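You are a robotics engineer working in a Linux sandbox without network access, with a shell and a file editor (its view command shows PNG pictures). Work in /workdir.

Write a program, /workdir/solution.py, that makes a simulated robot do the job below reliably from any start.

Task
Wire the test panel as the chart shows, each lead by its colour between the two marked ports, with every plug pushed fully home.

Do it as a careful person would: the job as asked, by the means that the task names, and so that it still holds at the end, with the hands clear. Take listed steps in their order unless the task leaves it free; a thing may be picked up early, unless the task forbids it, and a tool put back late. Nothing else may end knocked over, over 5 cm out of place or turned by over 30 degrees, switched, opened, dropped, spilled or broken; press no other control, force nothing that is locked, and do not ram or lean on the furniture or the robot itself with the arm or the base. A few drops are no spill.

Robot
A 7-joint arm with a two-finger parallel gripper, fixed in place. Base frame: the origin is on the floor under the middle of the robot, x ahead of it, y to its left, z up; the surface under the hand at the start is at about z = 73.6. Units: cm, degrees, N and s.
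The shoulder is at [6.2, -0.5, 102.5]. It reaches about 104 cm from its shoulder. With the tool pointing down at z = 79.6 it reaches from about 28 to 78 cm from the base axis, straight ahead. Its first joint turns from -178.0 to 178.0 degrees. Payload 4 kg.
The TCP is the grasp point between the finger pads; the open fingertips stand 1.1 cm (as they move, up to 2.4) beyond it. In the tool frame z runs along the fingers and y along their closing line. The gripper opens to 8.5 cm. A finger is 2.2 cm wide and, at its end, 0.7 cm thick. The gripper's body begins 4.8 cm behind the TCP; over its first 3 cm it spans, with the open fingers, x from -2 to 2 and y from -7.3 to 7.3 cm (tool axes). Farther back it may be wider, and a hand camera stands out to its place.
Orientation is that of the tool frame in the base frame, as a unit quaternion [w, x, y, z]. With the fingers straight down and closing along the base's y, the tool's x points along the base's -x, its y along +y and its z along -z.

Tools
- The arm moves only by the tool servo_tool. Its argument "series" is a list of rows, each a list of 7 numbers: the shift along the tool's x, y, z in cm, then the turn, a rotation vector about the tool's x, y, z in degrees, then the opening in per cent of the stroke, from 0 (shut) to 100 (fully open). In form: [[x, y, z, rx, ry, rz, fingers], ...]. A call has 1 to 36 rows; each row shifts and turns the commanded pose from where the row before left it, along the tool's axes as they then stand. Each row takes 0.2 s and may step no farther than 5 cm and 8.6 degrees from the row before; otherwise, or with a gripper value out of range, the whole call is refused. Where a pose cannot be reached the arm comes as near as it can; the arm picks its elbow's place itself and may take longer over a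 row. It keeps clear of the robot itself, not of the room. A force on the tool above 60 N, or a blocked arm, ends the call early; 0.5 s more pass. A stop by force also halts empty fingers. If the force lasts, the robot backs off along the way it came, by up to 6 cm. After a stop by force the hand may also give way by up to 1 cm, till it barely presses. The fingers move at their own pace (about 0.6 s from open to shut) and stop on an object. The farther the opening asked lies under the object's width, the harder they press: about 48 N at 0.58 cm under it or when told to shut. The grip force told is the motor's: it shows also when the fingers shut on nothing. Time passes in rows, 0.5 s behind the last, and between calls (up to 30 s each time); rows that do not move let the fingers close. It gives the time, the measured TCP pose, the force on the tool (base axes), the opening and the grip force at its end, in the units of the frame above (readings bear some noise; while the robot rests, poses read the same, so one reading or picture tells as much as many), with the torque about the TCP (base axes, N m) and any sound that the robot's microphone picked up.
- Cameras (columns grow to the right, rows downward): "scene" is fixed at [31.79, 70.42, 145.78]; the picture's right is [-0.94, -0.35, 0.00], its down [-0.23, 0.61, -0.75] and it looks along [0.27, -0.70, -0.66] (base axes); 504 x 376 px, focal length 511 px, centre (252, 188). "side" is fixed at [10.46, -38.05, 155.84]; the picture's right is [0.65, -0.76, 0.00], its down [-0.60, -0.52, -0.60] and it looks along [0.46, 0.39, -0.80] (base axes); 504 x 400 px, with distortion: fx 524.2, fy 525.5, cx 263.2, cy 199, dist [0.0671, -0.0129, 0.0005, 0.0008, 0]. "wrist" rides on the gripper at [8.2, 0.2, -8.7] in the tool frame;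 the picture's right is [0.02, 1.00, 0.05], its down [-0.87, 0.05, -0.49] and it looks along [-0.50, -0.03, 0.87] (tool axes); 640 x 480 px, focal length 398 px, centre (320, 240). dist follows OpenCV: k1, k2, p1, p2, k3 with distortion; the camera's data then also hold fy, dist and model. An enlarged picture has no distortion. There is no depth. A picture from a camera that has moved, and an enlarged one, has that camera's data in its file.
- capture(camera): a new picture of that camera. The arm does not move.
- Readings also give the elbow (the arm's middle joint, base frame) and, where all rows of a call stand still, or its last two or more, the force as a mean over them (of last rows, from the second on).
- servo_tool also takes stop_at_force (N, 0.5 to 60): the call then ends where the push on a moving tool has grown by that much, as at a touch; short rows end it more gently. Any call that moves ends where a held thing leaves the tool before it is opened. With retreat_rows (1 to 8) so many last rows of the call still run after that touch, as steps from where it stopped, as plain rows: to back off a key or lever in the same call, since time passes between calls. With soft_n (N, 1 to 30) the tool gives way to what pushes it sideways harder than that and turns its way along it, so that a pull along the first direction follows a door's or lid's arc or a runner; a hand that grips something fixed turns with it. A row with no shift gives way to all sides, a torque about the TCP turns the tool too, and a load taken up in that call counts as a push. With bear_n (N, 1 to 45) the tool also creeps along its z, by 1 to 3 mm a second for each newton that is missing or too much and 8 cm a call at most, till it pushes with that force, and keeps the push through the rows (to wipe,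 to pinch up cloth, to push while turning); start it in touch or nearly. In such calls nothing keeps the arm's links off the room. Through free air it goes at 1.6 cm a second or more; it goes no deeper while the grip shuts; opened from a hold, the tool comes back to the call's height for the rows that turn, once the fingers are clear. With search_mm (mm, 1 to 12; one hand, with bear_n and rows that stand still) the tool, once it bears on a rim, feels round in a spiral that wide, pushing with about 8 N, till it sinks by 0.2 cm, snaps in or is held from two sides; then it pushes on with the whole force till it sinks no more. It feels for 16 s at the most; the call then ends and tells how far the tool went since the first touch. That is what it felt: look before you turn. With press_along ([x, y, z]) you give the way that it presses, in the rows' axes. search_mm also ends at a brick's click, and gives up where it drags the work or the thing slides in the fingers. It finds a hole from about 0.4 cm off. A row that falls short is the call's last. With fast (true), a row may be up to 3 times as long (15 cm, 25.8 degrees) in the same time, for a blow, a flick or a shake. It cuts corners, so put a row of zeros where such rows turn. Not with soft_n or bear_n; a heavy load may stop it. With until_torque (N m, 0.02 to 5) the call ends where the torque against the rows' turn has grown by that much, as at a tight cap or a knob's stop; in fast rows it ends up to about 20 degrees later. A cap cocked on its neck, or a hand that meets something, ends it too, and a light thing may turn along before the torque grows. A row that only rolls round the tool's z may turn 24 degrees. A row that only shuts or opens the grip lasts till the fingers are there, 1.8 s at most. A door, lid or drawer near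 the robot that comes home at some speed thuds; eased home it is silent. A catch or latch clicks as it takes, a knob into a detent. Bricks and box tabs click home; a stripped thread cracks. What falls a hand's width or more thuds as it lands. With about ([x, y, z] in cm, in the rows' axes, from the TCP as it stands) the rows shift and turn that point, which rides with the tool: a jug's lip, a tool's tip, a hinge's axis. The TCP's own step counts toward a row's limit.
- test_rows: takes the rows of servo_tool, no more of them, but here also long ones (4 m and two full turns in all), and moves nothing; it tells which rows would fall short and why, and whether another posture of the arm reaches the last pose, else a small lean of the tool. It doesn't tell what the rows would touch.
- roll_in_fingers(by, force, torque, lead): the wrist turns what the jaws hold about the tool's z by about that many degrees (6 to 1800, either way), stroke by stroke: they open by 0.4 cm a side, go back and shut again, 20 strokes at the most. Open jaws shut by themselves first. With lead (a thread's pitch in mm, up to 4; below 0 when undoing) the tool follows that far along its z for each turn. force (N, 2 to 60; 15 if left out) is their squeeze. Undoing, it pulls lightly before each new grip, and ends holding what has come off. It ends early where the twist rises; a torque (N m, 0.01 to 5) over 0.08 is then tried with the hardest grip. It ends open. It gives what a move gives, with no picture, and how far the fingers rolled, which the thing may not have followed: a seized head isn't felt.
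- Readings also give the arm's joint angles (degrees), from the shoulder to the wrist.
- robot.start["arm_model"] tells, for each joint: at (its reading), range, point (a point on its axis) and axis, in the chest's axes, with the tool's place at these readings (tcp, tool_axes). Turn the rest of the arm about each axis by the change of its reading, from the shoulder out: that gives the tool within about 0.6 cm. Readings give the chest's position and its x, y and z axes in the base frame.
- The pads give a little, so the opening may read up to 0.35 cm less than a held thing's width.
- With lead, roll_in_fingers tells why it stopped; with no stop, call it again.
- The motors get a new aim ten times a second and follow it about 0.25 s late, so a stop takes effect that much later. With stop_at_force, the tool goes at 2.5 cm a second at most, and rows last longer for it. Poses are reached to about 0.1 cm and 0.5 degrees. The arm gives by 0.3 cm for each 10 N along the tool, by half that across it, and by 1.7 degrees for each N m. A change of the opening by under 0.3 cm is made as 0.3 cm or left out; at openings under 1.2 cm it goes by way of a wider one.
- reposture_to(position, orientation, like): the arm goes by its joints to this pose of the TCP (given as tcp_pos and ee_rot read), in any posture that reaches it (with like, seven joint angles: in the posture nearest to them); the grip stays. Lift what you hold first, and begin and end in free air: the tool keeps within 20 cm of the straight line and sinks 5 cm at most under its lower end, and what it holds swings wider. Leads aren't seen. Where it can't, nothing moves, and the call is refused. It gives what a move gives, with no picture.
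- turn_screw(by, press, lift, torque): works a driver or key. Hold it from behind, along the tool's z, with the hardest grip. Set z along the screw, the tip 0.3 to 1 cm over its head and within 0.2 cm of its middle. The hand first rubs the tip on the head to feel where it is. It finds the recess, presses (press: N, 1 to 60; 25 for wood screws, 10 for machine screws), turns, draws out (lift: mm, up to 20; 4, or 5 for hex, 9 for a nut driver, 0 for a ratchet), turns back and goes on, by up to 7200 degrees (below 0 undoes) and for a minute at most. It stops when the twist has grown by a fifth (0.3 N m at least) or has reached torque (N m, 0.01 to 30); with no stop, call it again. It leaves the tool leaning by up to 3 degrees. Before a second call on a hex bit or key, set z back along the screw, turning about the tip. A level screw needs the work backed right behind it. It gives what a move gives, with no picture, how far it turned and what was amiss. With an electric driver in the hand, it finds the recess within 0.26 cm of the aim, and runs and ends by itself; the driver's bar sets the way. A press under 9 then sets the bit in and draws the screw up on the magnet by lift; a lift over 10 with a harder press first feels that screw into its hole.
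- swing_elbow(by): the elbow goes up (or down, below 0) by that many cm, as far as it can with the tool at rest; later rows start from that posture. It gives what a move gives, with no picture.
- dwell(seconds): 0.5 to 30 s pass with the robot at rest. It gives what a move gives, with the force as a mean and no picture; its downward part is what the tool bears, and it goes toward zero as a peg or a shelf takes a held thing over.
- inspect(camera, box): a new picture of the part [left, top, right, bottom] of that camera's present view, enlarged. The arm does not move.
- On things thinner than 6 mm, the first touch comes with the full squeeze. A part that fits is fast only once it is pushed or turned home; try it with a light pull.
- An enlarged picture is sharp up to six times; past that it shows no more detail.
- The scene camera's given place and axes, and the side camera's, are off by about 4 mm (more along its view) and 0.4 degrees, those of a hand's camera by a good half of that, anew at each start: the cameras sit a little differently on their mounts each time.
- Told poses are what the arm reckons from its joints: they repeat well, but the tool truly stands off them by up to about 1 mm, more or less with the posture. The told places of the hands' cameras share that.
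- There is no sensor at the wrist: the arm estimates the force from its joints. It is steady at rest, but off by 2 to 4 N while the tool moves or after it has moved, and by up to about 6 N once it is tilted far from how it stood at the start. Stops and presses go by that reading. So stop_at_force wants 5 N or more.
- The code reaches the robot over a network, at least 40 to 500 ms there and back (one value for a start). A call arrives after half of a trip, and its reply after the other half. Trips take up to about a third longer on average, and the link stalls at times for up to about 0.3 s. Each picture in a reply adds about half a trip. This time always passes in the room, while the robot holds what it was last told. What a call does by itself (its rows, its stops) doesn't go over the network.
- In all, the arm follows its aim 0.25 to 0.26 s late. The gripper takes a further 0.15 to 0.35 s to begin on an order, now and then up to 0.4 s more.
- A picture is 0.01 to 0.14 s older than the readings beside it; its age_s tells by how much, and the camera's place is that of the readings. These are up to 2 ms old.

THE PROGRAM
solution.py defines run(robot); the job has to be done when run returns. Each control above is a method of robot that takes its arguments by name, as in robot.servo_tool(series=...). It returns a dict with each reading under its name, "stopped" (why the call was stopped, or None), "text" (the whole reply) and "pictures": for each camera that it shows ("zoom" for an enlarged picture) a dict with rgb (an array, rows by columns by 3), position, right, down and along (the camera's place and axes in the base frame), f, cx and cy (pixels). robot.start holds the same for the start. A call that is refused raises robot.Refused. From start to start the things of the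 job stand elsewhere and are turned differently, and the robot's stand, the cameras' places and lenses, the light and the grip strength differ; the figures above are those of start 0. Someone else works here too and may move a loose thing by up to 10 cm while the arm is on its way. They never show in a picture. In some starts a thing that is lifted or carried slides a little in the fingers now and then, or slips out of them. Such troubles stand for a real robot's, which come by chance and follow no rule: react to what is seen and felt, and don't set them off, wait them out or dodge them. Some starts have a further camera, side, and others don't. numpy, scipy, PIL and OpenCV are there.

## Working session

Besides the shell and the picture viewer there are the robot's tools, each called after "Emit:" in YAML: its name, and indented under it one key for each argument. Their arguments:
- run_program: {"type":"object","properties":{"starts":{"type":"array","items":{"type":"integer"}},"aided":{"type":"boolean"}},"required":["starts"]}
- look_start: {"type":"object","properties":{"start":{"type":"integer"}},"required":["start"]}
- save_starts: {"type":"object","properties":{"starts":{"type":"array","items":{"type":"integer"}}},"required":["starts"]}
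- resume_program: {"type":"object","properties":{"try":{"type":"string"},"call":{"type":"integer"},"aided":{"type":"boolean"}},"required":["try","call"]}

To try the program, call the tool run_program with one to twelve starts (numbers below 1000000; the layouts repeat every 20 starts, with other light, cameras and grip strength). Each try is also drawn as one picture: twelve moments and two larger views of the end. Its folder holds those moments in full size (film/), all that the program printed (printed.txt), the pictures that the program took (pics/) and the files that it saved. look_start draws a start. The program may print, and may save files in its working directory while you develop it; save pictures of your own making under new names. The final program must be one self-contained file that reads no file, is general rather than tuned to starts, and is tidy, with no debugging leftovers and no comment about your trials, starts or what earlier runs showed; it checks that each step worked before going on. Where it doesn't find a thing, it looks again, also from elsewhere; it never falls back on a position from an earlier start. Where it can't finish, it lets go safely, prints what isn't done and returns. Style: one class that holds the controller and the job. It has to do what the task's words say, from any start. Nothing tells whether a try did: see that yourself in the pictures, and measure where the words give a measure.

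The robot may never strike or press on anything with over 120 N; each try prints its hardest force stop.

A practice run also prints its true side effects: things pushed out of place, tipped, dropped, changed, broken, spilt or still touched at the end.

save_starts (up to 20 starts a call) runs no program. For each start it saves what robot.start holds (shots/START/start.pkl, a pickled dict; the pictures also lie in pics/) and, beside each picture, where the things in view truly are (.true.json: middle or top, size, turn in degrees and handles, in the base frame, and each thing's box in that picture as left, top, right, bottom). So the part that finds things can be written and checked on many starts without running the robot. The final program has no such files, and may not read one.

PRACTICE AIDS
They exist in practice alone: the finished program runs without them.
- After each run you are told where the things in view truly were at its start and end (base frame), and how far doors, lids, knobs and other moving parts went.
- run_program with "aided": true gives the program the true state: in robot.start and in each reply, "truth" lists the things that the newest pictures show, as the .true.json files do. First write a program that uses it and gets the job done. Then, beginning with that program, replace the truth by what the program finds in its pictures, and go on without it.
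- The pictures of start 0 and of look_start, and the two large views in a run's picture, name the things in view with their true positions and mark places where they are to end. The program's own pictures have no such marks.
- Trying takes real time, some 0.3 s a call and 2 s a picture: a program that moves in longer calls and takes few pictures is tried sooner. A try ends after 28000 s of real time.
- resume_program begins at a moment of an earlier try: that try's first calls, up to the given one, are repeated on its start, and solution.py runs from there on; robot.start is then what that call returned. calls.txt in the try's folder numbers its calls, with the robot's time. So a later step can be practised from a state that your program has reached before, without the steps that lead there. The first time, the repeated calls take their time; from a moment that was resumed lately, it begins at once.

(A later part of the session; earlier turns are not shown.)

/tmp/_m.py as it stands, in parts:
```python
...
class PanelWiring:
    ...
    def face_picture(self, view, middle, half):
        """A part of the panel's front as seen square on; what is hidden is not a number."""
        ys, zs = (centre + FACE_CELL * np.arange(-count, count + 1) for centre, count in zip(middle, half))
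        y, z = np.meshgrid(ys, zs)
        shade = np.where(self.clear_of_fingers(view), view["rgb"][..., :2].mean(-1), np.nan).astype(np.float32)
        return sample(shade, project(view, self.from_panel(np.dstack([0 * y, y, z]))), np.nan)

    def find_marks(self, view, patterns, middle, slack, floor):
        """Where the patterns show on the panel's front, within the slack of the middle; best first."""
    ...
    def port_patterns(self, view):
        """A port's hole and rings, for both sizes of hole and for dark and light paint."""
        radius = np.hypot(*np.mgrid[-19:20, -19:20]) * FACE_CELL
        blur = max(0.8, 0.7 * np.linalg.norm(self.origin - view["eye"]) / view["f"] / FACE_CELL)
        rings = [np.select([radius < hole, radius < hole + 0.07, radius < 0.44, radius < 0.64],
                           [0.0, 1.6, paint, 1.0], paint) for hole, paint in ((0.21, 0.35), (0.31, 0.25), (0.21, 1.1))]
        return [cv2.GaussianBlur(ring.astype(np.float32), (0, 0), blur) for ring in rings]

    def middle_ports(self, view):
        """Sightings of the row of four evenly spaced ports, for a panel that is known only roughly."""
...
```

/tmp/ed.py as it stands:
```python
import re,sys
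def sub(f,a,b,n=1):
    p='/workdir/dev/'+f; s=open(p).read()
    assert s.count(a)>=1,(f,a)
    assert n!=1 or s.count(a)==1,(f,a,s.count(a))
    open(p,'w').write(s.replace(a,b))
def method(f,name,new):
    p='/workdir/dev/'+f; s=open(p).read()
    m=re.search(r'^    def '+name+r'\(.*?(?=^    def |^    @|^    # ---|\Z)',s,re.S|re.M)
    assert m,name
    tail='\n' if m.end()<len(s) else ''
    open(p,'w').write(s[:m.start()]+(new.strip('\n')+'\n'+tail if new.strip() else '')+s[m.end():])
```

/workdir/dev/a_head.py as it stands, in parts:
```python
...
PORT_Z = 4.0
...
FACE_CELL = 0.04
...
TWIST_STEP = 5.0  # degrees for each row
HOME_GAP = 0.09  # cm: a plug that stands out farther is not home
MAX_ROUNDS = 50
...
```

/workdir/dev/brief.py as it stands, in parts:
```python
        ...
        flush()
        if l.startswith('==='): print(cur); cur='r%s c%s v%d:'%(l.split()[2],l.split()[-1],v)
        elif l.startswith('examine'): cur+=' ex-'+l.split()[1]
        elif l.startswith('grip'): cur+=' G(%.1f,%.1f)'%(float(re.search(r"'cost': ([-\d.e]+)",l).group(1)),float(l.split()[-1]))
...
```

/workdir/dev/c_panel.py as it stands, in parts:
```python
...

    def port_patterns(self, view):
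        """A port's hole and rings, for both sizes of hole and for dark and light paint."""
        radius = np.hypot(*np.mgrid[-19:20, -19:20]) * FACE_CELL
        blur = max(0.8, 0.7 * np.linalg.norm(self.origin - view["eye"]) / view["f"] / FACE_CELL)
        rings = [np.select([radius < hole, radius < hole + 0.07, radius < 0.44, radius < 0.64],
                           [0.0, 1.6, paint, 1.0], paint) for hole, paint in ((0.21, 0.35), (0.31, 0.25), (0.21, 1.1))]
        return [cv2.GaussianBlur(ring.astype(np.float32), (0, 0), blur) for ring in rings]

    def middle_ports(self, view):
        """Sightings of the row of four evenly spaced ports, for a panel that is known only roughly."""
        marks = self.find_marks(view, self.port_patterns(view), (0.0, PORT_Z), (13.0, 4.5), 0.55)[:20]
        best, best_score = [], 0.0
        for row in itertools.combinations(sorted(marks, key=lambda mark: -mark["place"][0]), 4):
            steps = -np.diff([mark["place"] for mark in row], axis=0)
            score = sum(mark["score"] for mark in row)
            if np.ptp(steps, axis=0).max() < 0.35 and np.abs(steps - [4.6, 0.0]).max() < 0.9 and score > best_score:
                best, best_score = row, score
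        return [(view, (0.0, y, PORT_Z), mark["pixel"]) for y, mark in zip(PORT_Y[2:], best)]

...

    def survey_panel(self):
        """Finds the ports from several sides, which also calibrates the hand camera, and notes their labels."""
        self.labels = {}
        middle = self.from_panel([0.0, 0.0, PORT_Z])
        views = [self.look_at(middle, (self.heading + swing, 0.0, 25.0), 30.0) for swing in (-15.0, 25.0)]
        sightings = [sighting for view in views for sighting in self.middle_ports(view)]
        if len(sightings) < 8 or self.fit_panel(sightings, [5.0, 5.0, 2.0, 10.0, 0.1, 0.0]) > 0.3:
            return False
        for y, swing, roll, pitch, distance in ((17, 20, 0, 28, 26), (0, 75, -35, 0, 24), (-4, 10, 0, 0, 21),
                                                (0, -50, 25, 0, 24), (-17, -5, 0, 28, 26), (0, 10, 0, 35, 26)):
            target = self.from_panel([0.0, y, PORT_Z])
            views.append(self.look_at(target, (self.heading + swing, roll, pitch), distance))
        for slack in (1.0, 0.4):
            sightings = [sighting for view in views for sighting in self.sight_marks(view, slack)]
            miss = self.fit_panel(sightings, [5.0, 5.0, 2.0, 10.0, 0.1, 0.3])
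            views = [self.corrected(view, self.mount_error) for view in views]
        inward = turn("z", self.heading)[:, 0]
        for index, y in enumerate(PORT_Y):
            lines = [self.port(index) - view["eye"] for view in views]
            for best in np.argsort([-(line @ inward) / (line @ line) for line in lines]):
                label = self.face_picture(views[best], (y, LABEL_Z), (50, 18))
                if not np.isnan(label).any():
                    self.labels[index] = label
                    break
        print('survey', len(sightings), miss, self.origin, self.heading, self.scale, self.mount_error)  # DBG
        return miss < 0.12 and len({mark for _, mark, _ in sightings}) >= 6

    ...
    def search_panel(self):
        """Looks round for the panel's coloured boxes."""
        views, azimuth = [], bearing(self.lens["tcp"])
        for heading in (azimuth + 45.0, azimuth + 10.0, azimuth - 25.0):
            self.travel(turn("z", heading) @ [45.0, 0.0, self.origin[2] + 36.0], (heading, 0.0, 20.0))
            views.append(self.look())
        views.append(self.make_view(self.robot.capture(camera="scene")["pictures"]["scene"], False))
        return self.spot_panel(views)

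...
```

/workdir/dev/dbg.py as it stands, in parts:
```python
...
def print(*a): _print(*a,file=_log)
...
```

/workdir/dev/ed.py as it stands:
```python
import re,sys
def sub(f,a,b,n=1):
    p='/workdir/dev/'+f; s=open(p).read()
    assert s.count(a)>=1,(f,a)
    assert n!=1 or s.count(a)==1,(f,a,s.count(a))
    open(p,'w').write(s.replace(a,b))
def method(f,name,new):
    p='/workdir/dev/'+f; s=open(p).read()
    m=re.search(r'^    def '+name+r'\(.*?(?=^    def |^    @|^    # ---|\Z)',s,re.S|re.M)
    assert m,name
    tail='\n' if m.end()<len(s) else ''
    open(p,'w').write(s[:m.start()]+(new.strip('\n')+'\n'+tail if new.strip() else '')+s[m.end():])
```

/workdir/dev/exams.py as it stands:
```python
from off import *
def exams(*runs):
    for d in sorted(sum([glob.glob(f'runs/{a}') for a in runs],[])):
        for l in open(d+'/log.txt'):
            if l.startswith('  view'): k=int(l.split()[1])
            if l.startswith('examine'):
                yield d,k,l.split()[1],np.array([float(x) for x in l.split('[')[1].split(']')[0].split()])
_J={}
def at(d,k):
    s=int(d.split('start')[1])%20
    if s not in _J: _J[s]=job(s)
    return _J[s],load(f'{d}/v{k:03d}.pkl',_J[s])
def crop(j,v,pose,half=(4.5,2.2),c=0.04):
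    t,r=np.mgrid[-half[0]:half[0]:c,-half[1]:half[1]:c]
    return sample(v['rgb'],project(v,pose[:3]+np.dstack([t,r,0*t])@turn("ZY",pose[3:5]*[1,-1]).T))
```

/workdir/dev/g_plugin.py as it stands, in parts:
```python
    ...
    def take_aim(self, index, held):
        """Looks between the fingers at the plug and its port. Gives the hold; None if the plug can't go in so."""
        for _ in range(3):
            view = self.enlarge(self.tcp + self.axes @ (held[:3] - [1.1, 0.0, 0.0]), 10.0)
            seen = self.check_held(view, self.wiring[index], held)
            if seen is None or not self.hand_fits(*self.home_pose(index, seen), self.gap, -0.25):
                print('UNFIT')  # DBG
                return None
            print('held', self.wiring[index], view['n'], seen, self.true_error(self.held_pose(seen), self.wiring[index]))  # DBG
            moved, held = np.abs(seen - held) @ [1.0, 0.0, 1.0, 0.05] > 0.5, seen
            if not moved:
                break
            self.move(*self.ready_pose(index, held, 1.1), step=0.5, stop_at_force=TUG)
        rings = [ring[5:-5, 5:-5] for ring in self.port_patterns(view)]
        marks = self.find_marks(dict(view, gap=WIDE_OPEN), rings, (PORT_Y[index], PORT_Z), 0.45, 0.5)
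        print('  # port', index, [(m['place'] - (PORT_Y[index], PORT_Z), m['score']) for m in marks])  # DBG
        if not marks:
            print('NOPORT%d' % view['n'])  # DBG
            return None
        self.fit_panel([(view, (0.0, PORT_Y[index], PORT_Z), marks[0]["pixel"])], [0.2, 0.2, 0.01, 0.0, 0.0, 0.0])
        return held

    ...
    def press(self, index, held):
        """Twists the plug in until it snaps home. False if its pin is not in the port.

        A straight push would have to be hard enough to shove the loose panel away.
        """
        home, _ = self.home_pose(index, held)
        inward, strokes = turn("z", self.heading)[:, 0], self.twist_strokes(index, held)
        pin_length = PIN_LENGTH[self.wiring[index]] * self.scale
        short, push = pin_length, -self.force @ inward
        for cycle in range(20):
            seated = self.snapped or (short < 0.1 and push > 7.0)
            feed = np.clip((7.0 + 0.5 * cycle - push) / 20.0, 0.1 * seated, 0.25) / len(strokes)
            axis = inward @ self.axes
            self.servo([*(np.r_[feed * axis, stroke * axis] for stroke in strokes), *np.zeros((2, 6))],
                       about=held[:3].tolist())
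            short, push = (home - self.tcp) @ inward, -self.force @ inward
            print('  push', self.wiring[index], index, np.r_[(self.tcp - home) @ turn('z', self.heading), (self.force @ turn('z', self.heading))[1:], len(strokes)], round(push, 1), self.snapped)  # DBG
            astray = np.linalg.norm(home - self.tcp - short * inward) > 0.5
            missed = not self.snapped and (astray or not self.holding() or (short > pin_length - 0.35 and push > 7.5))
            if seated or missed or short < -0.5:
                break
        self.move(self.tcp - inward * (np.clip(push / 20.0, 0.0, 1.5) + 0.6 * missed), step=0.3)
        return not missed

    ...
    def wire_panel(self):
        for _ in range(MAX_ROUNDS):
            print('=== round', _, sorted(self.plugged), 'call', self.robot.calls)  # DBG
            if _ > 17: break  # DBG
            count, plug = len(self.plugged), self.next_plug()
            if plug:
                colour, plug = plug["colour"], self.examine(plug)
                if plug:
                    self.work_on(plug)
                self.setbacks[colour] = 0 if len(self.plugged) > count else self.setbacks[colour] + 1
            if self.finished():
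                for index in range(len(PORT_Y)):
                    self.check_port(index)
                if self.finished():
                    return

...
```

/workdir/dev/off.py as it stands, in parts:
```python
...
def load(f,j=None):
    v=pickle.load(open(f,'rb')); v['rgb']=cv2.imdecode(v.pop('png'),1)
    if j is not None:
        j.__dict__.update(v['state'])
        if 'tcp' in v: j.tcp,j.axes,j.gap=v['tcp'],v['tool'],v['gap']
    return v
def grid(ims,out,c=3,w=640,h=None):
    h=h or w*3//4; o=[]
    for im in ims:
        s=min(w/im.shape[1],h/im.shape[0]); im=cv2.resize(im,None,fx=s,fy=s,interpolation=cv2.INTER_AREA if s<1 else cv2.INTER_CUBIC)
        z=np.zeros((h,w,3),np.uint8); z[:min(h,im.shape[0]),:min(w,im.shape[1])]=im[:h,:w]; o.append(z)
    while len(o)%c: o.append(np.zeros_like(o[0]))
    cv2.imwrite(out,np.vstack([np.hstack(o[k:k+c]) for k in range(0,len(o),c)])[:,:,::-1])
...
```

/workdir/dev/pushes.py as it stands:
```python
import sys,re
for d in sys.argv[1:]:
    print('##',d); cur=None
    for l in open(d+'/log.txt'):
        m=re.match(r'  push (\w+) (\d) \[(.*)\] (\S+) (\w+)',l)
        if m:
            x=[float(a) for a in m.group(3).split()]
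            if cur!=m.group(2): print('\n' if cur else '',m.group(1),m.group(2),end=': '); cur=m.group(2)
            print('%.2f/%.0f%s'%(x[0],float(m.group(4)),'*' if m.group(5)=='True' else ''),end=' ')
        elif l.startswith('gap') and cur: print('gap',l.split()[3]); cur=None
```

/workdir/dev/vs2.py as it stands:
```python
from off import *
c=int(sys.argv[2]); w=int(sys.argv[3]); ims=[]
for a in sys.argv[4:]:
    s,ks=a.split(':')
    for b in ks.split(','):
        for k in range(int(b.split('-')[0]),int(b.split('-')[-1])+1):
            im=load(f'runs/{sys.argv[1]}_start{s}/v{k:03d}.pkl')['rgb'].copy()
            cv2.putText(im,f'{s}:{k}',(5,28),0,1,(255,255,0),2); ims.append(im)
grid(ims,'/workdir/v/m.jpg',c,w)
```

```bash
cd /workdir && head -30 runs/013_start10/log.txt | cut -c1-200; for s in 8 14; do grep -B4 "^gap [34]" runs/013_start$s/log.txt | grep view | tail -2; done; ./py dev/vs2.py 013 4 400 14:44 3:37 8:95 14:67 8:44,49,59,63,66,81 0:19,21
```

```text
  . t0.0 [ 45.68  -5.54 109.  ] [359.9   0.    0.1] F [0. 0. 0.] gap 8.51 0.0 J [119 -42  80  86  42 100 145]  
  view 0 call 0
  view 1 call 0
  view 2 call 0
  . t14.2 [ 47.63  -5.79 103.85] [-7.   0.   0.2] F [ 0.2 -1.1  0.6] gap 8.51 0.0 J [ -41   22  -48   88 -163  -77  -16]  
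  . t16.2 [62.76  7.16 94.04] [-20.4  -0.2  24.4] F [ 1.4 -1.   0. ] gap 8.51 0.0 J [  -5   32  -30   94 -136  -46  -67]  
  view 3 call 3
  . t18.8 [63.95 -0.15 94.23] [20.1  0.1 25.2] F [1.5 0.2 0.5] gap 8.51 0.1 J [ -40   40  -55   95 -141  -40   -8]  
  view 4 call 5
  . t23.1 [ 35.46  27.72 109.56] [37.9 -0.3 20.1] F [ 0.5 -0.5  1.1] gap 8.51 0.1 J [ -34   15  -96  101 -155  -63  -29]  
  view 5 call 7
POSTURE
  . t27.5 [ 37.81  29.49 103.79] [38.2  0.1  0.1] F [0.2 1.4 0.7] gap 8.51 0.0 J [  10   25  -49   86 -161  -78  -22]  
  . t30.7 [ 44.9    2.46 109.92] [ 3.2  0.1 19.8] F [ 1.8 -1.  -0.2] gap 8.51 0.0 J [ -88   12 -103  102 -163  -62  -16]  
  view 6 call 10
POSTURE
  . t34.8 [ 47.91   2.62 103.78] [2.9 0.2 0. ] F [ 0.6 -0.9  0.1] gap 8.51 0.0 J [ -30   23  -48   88 -163  -77  -17]  
  . t37.7 [ 38.35 -23.81 109.92] [-31.7   0.2  20.1] F [-0.1 -0.6 -0.4] gap 8.51 0.1 J [-125    9  -95  100 -170  -60   -4]  
  view 7 call 13
  view 8 call 14
POSTURE
  . t42.4 [ 40.79 -25.36 103.8 ] [-31.9   0.    0.1] F [-0.6 -0.6  1. ] gap 8.51 0.1 J [ -76   30  -65   86 -152  -81  -22]  
  . t46.2 [63.17  7.1  94.07] [-20.2   0.1  24.9] F [-0.1  0.5  0.2] gap 8.51 0.0 J [ -15   37  -47   94 -123  -53  -76]  
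  view 9 call 17
  . t48.7 [64.43 -0.3  94.08] [19.6  0.2 25.1] F [ 1.9 -1.6  1.6] gap 8.51 0.1 J [ -44   47  -68   93 -127  -47  -18]  
  view 10 call 19
  . t53.0 [ 35.46  27.9  109.66] [38.3 -0.3 19.7] F [ 0.5 -1.   1.9] gap 8.51 0.1 J [ -32   17  -96  100 -153  -65  -30]  
  view 11 call 21
POSTURE
  . t57.4 [ 37.73  29.62 103.87] [38.2 -0.   0.1] F [ 0.8 -1.   0.7] gap 8.51 0.0 J [  11   25  -49   85 -161  -78  -22]  
  view 95 call 437
  view 96 call 439
  view 66 call 303
  view 67 call 305
```

View /workdir/v/m.jpg

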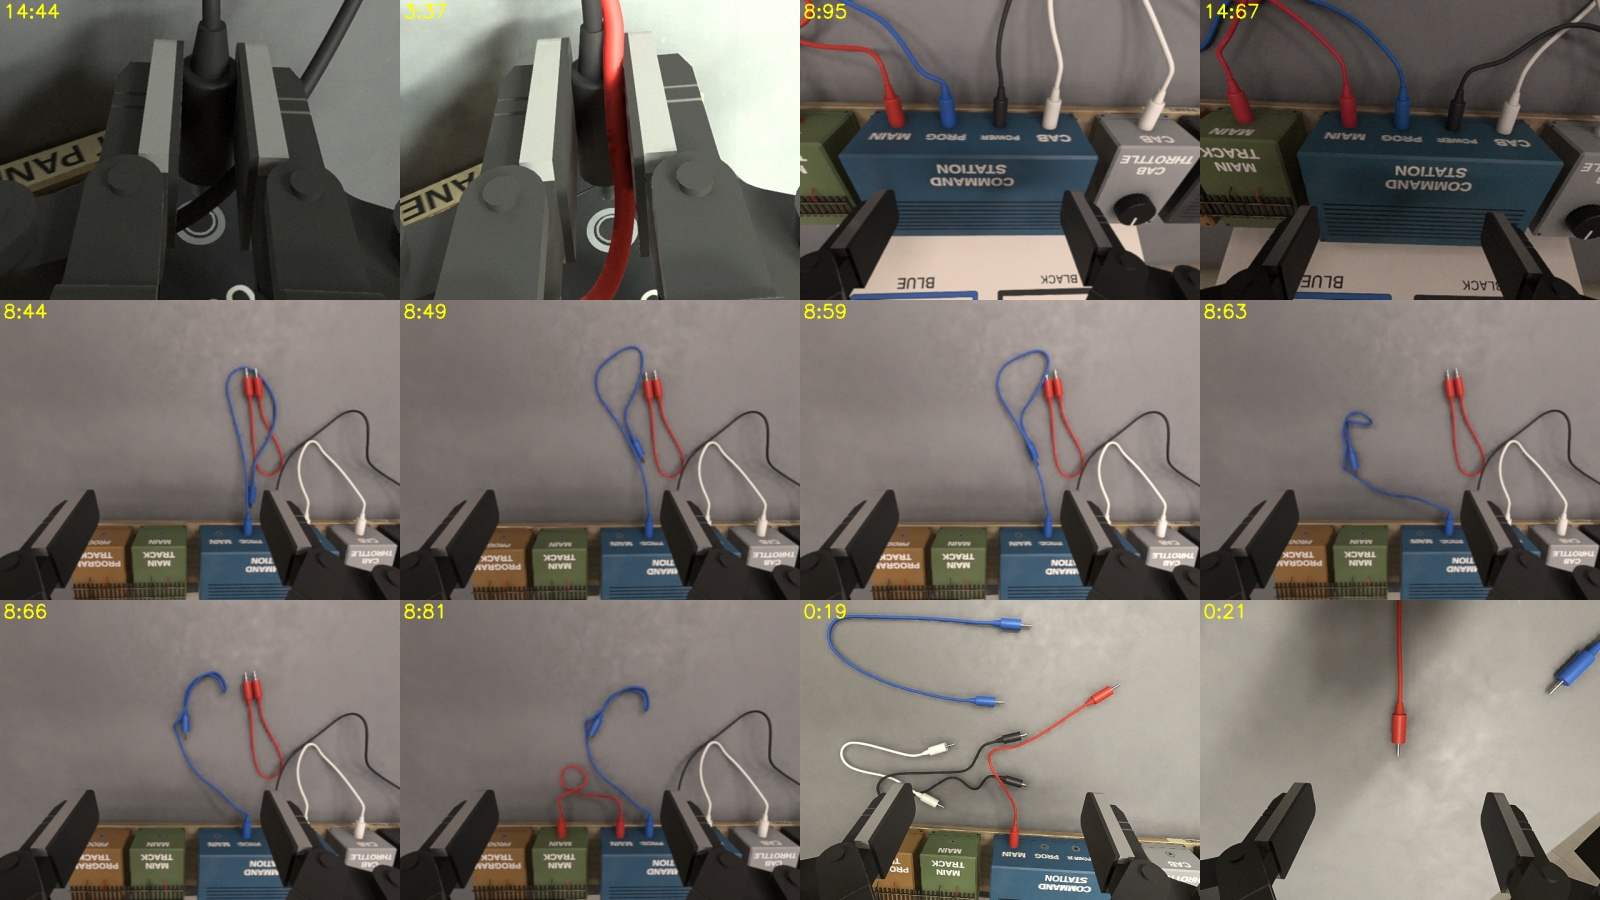

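```bash
cd /workdir && cat > /tmp/a.py <<'E'
from exams import *
ims=[]
for k in (3,4,9,10):
    j,v=at('runs/013_start10',k)
    marks = j.find_marks(v, j.port_patterns(v), (0.0, PORT_Z), (13.0, 4.5), 0.45)[:20]
    print(k,j.origin,j.heading,len(j.middle_ports(v)),[(m['place'].round(1),round(float(m['score']),2)) for m in marks[:10]])
    ims.append(v['rgb'])
    f=j.face_picture(v,(0,4),(330,120))[::-1,::-1]; ims.append(np.dstack([np.clip(np.nan_to_num(f)*1.5,0,255).astype(np.uint8)]*3))
grid(ims[:4],'v/m.jpg',2,640)
E
./py /tmp/a.py | sed 's/array//g'
```

```text
3 [73.5  5.  73.8] -5.25 0 [(([9.7, 4.9]), 0.69), (([3.4, 2.5]), 0.65), (([-1.9,  2.5]), 0.57), (([7.5, 4.9]), 0.54), (([-7.1,  2.5]), 0.53), (([8.7, 2.6]), 0.53), (([-5.8,  4.9]), 0.48), (([-2.3,  4.9]), 0.47), (([-3.3,  4.9]), 0.45)]
4 [73.5  5.  73.8] -5.25 0 [(([11.5,  4.6]), 0.73), (([5.1, 2.2]), 0.64), (([-12.1,  -0.3]), 0.58), (([9.3, 4.6]), 0.57), (([-0.3,  2.1]), 0.55), (([-5.6,  2.1]), 0.54), (([10.4,  2.2]), 0.54), (([-4.3,  4.5]), 0.49), (([-0.7,  4.5]), 0.49), (([-1.7,  4.5]), 0.47)]
9 [74.   5.  73.8] -5.25 4 [(([10.1,  4.6]), 0.72), (([-2.,  2.]), 0.6), (([7.8, 4.5]), 0.58), (([-7.5,  2. ]), 0.57), (([3.4, 2. ]), 0.57), (([8.9, 2.1]), 0.56), (([-2.5,  4.5]), 0.51), (([-3.5,  4.5]), 0.51), (([-6.2,  4.5]), 0.49), (([-7. ,  4.5]), 0.46)]
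10 [74.   5.  73.8] -5.25 0 [(([12.4,  4.1]), 0.75), (([-0. ,  1.5]), 0.62), (([-5.6,  1.4]), 0.59), (([11.2,  1.6]), 0.59), (([10. ,  4.1]), 0.59), (([-1.5,  4. ]), 0.57), (([-0.5,  4. ]), 0.55), (([5.6, 1.5]), 0.54), (([-4.3,  4. ]), 0.5), (([13. ,  2.4]), 0.49)]
```

View /workdir/v/m.jpg

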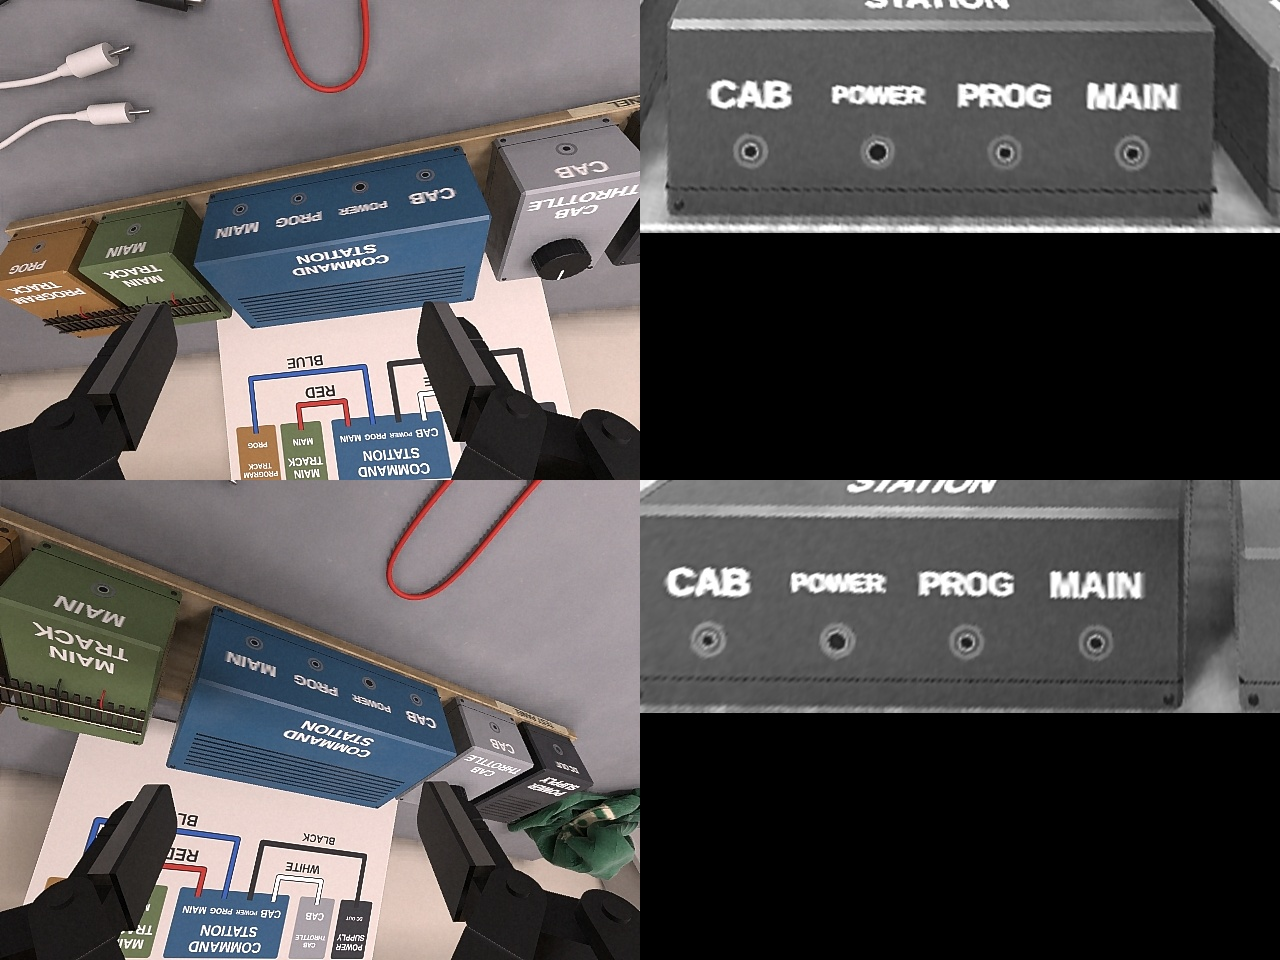

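```bash
cd /workdir && cat > /tmp/e.py <<'E'
from ed import *
sub('c_panel.py','def port_patterns(self, view):','def port_patterns(self, view, size=1.0):')
sub('c_panel.py','radius = np.hypot(*np.mgrid[-19:20, -19:20]) * FACE_CELL','radius = np.hypot(*np.mgrid[-19:20, -19:20]) * FACE_CELL / size')
sub('c_panel.py','''        marks = self.find_marks(view, self.port_patterns(view), (0.0, PORT_Z), (13.0, 4.5), 0.55)[:20]
''','''        rings = [ring for size in (0.8, 0.9, 1.0, 1.1, 1.2, 1.3) for ring in self.port_patterns(view, size)]
        marks = self.find_marks(view, rings, (0.0, PORT_Z), (16.0, 6.0), 0.55)[:20]
''')
sub('c_panel.py','np.ptp(steps, axis=0).max() < 0.35 and np.abs(steps - [4.6, 0.0]).max() < 0.9','np.ptp(steps, axis=0).max() < 0.4 and np.abs(steps - [4.8, 0.0]).max() < 1.4')
E
./py /tmp/e.py; cat > /tmp/a.py <<'E'
from exams import *
rng=np.random.default_rng(0)
for d in sorted(glob.glob('runs/01[13]_*')+glob.glob('runs/009_start[249]')+glob.glob('runs/010_start6')):
    ks=[k for k in range(1,6) if 'tcp' in load(f'{d}/v{k:03d}.pkl')][:2]
    o=[]
    for k in ks:
        j,v=at(d,k)
        rings = [ring for size in (0.8, 0.9, 1.0, 1.1, 1.2, 1.3) for ring in j.port_patterns(v, size)]
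        t=time.time(); marks = j.find_marks(v, rings, (0.0, PORT_Z), (16.0, 6), 0.55)[:20]; t=time.time()-t
        S=j.middle_ports(v)
        sc=[round(float(m['score']),2) for m in marks if any(np.allclose(m['pixel'],s[2]) for s in S)]
        oth=[round(float(m['score']),2) for m in marks if not any(np.allclose(m['pixel'],s[2]) for s in S)][:2]
        ok=0; o0,h0=j.origin.copy(),j.heading
        for _ in range(6):
            j.origin=o0+rng.normal(size=3)*[1,1,.3]; j.heading=h0+rng.normal()*2
            S2=j.middle_ports(v); ok+=len(S2)==4 and all(np.linalg.norm(a[2]-b[2])<3 for a,b in zip(S,S2))
        o.append((sc,oth,ok))
    print(d[5:],o,round(t,1))
E
./py /tmp/a.py
```

```text
009_start2 [([0.89, 0.81, 0.79, 0.77], [0.7, 0.66], 6), ([0.91, 0.86, 0.85, 0.82], [0.72, 0.69], 5)] 0.1
009_start4 [([0.88, 0.81, 0.7, 0.67], [0.83, 0.7], 6), ([0.88, 0.8, 0.78, 0.74], [0.84, 0.7], 6)] 0.1
009_start9 [([0.91, 0.9, 0.82, 0.81], [0.82, 0.73], 6), ([0.95, 0.88, 0.87, 0.84], [0.8, 0.71], 6)] 0.1
010_start6 [([0.89, 0.85, 0.83, 0.8], [0.72, 0.65], 6), ([0.88, 0.83, 0.81, 0.8], [0.72, 0.68], 6)] 0.1
011_start0 [([0.91, 0.85, 0.82, 0.8], [0.71, 0.67], 5), ([0.91, 0.87, 0.86, 0.85], [0.71, 0.66], 5)] 0.1
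011_start1 [([0.88, 0.87, 0.78, 0.77], [0.86, 0.72], 5), ([0.93, 0.87, 0.83, 0.77], [0.83, 0.72], 6)] 0.1
011_start11 [([0.93, 0.89, 0.84, 0.81], [0.86, 0.78], 5), ([0.91, 0.85, 0.82, 0.79], [0.8, 0.73], 6)] 0.1
011_start5 [([0.84, 0.78, 0.77, 0.76], [0.71, 0.67], 5), ([0.9, 0.82, 0.8, 0.77], [0.81, 0.69], 5)] 0.1
011_start7 [([0.91, 0.88, 0.8, 0.76], [0.76, 0.7], 5), ([0.9, 0.79, 0.79, 0.76], [0.74, 0.69], 6)] 0.1
011_start8 [([0.89, 0.85, 0.79, 0.77], [0.76, 0.71], 5), ([0.93, 0.81, 0.8, 0.79], [0.72, 0.7], 6)] 0.1
013_start0 [([0.9, 0.85, 0.81, 0.81], [0.71, 0.65], 6), ([0.92, 0.86, 0.86, 0.85], [0.71, 0.65], 6)] 0.1
013_start10 [([0.8, 0.8, 0.75, 0.68], [0.71, 0.68], 6), ([0.85, 0.79, 0.78, 0.78], [0.74, 0.68], 6)] 0.1
013_start12 [([0.89, 0.88, 0.83, 0.76], [0.78, 0.71], 6), ([0.93, 0.79, 0.79, 0.78], [0.83, 0.75], 6)] 0.1
013_start13 [([0.93, 0.89, 0.86, 0.85], [0.86, 0.69], 6), ([0.91, 0.87, 0.8, 0.79], [0.81, 0.68], 6)] 0.1
013_start14 [([0.92, 0.86, 0.83, 0.81], [0.74, 0.73], 5), ([0.92, 0.82, 0.76, 0.72], [0.73, 0.71], 5)] 0.1
013_start17 [([0.79, 0.78, 0.72, 0.69], [0.82, 0.63], 6), ([0.85, 0.78, 0.75, 0.73], [0.83, 0.63], 6)] 0.1
013_start3 [([0.93, 0.89, 0.84, 0.82], [0.75, 0.7], 5), ([0.94, 0.85, 0.84, 0.8], [0.76, 0.72], 6)] 0.1
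013_start8 [([0.89, 0.85, 0.79, 0.78], [0.76, 0.71], 6), ([0.93, 0.82, 0.79, 0.77], [0.71, 0.7], 6)] 0.1
```

```bash
cd /workdir && ./py dev/pushes.py runs/013_start0 runs/013_start13 runs/013_start3  | cut -c1-160; grep -h "^gap" runs/013_*/log.txt | awk '$5>0.4{printf "%.2f\n",$4}' | sort -n | uniq -c | tr '\n' ' '; ./rd 013_start0 10 30,50 150
```

```text
## runs/013_start0
 red 5: -0.66/2 -0.49/2 -0.34/4 -0.21/7 -0.10/4 0.03/6* 0.12/7* gap -0.085
 red 6: -0.82/-1 -0.63/3 -0.36/-0 -0.30/2 -0.15/5 -0.07/8 0.06/7 gap 0.15
 red 6: -0.05/2 0.05/5 0.19/7* 0.20/10* gap -0.074
 white 2: -0.94/2 -0.69/0 -0.49/1 -0.37/3 -0.28/4 -0.11/6 0.13/7* 0.16/8* gap -0.064
 white 1: -1.11/-0 -0.95/2 -0.75/-1 -0.56/3 -0.45/5 -0.31/6 -0.13/7* 0.01/7* gap -0.035
 blue 4: -0.44/4 -0.36/6 -0.28/4 -0.11/6 0.05/7* 0.08/10* gap -0.08
 blue 7: -0.49/4 -0.40/5 -0.20/5 -0.02/6* 0.03/10* gap -0.061
 black 3: -0.52/3 -0.41/6 -0.32/3 -0.17/6 0.01/4* 0.03/8* gap -0.084
 black 0: -0.54/0 -0.44/2 -0.21/3 -0.09/6 0.11/6 0.28/6* 0.29/10* gap -0.076
## runs/013_start13
 white 2: -0.67/2 -0.50/5 -0.39/7 -0.35/6 -0.25/7 -0.04/7* 0.08/8* gap -0.055
 white 1: -0.72/2 -0.57/-0 -0.47/4 -0.33/5 -0.07/6* 0.01/8* gap -0.034
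 red 5: -0.21/1 -0.16/6 -0.03/7 0.09/6 gap 0.07
 red 6: -0.48/4 -0.38/7 -0.26/3 -0.10/5 0.05/6* 0.06/11* gap -0.047
 black 3: -0.54/4 -0.41/5 -0.16/7 -0.05/2* -0.01/7* gap -0.048
 black 0: -0.49/3 -0.39/5 -0.14/4 0.07/6* 0.19/6* gap -0.069
 blue 4: -0.68/1 -0.52/4 -0.39/6 -0.34/4 -0.09/5 0.04/7* 0.17/9* gap -0.045
 blue 7: -0.51/3 -0.40/6 -0.28/5 -0.16/6 -0.02/8* -0.00/8* gap -0.062
 red 5: -0.07/4* 0.10/5* gap -0.019
## runs/013_start3
 white 2: -0.71/1 -0.55/-0 -0.42/2 -0.35/6 -0.11/5 0.06/5* 0.07/10* gap -0.05
 white 1: -0.81/4 -0.55/0 -0.43/4 -0.34/4 -0.11/5 0.08/5 0.29/4* 0.29/11* gap -0.048
 black 3: -0.50/4 -0.40/4 -0.19/6 0.06/5* 0.06/10* gap -0.041
 black 0: -0.61/3 -0.48/6 -0.42/5 -0.33/9 -0.17/5 -0.02/5* 0.09/7* gap -0.089
 blue 4: -0.97/-0 -0.92/2 -0.57/-0 -0.47/4 -0.39/7 -0.31/9 -0.07/4 0.08/4* 0.10/9* gap -0.051
 blue 7: -0.26/8 -0.22/4 -0.02/6 0.14/7* 0.14/6* gap -0.078
 red 5: -0.71/-0 -0.53/1 -0.42/2 -0.29/7 -0.18/2 -0.02/5* 0.08/7* gap -0.055
 red 6: -0.76/2 -0.64/3 -0.52/5 -0.43/8 -0.32/6 -0.10/4* -0.01/8* gap -0.055
      7 -0.09      10 -0.08      18 -0.07      28 -0.06      21 -0.05      16 -0.04       8 -0.03       3 -0.02       1 0.07       1 0.11       1 0.15  push black 0 [-0.209 0.017 -0.018 0.583 0.6 21. ] 3.1 False
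 . t826.6 [69.09 37.58 79.51] [-5.8 15.7 -0.7] F [-6.2 0.8 0.8] gap 1.33 47.0 J [13 74 -48 37 -145 -69 -43] 
 push black 0 [-0.085 -0.01 0.002 0.152 0.8 21. ] 6.2 False
 . t831.8 [69.29 37.58 79.46] [-6.2 15.7 -0.7] F [-5.7 1.7 0.3] gap 1.33 48.1 J [14 74 -48 37 -145 -70 -43] 
 push black 0 [0.113 0.011 -0.048 1.099 0.3 21. ] 5.8 False
 . t837.0 [69.45 37.56 79.47] [-6. 15.7 -0.7] F [-5.5 1. 0.8] gap 1.33 48.4 J [14 75 -48 36 -146 -70 -43] ['heard: snap']
 push black 0 [0.275 0.008 -0.038 0.423 0.8 21. ] 5.6 True
 . t842.3 [69.47 37.57 79.48] [-5.9 15.4 -1. ] F [-9.8 -1.4 2.8] gap 1.33 47.4 J [14 75 -48 35 -146 -71 -42] 
 push black 0 [0.293 0.02 -0.028 -2.41 2.8 21. ] 9.6 True
 . t843.3 [69.46 37.56 79.47] [-6. 15.7 -0.7] F [-0.3 2.1 0.3] gap 1.33 47.6 J [14 74 -45 36 -148 -70 -42] 
 . t845.0 [69.47 37.56 79.48] [-6. 15.7 -0.7] F [1.8 2.1 0.3] gap 2.47 0.0 J [14 74 -45 36 -148 -70 -42] 
 . t846.4 [69.4 36.74 82.49] [-6. 15.7 -0.7] F [0.8 1.7 -0.1] gap 2.47 0.1 J [13 72 -46 36 -148 -72 -42] 
 . t847.6 [67.6 35.74 87.09] [-6. 15.7 -0.7] F [0.7 1.6 0.2] gap 2.47 0.0 J [11 66 -48 42 -149 -73 -44] 
 . t849.9 [68.1 38.49 88.83] [-6. 1.3 13.6] F [-0.7 -0.2 0.9] gap 8.53 0.1 J [25 63 -36 40 -138 -75 -56] 
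 view 65 call 337
track (0.5,) 2 True [0.043 0.028 0.003] 0.06288427846639788
gap 0 black -0.076 0.78 -0.009078317034404648 ('TRUE', array([0.12, -0.03, 0.09, -1.1 , -0.14, -1. ]))
 . t851.1 [68.03 38.62 88.85] [-6. 1.3 13.6] F [-0.4 0.5 1.7] gap 8.53 0.1 J [25 63 -36 40 -138 -75 -56] 
 view 66 call 339
track (0.5,) 2 True [0.007 -0.004 0.003] -0.029028422585255065
gap 0 black -0.075 0.73 -0.001251499412369128 ('TRUE', array([0.14, -0.02, 0.1 , -1.03, -0.12, -1. ]))
```

```bash
cd /workdir && cat > /tmp/e.py <<'E'
from ed import *
sub('a_head.py','HOME_GAP = 0.09','HOME_GAP = 0.04')
sub('g_plugin.py','''        short, push = pin_length, -self.force @ inward
''','''        short, push, stalled = pin_length, -self.force @ inward, False
''')
sub('g_plugin.py','seated = self.snapped or (short < 0.1 and push > 7.0)','seated = self.snapped or (short < 0.1 and stalled)')
sub('g_plugin.py','''            short, push = (home - self.tcp) @ inward, -self.force @ inward
''','''            before, short, push = short, (home - self.tcp) @ inward, -self.force @ inward
            stalled = push > 9.0 and before - short < 0.03
''')
sub('c_panel.py','def survey_panel(self):','def survey_panel(self, standoff):')
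sub('c_panel.py','0.0, 25.0), 30.0) for swing in (-15.0, 25.0)]','0.0, 25.0), standoff) for swing in (-15.0, 25.0)]')
sub('c_panel.py','''        for _ in range(3):
            if match > 0.5 and self.survey_panel():''','''        for standoff in (30.0, 38.0, 27.0, 34.0):
            if match > 0.5 and self.survey_panel(standoff):''')
sub('c_panel.py','[45.0, 0.0, self.origin[2] + 36.0], (heading, 0.0, 20.0)','[55.0, 0.0, self.origin[2] + 34.0], (heading, 0.0, 12.0)')
sub('brief.py','''    print(cur)
''','''    print(cur)
''')
E
./py /tmp/e.py; cat > br2 <<'E'
#!/bin/sh
./br "$@" | sed 's/ end-\?0\.[123] snap//g; s/ G(0\.[0-3],-\?0\.[012])//g; s/gap0=-0\.[01][0-9]\/0\.[6-9][0-9]*/ok0/g; s/ ok0 ok1 ok2 ok3 ok4 ok5 ok6 ok7 END \[0, 1, 2, 3, 4, 5, 6, 7\] real.*/\nALLOK/' | awk '/^r[0-9]+ c[0-9]+ v[0-9]+: s[0-9] ex-[a-z]+ P\([0-9] n[0-9] max([0-9]|1[012])\) ok[0-9]$/ {printf "%s ", $9; next} {print}'
E
chmod +x br2; sed -i 's/if _ > 17: break/if _ > 24: break/' dev/g_plugin.py; ./mk full
```

```text
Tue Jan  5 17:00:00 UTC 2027
```

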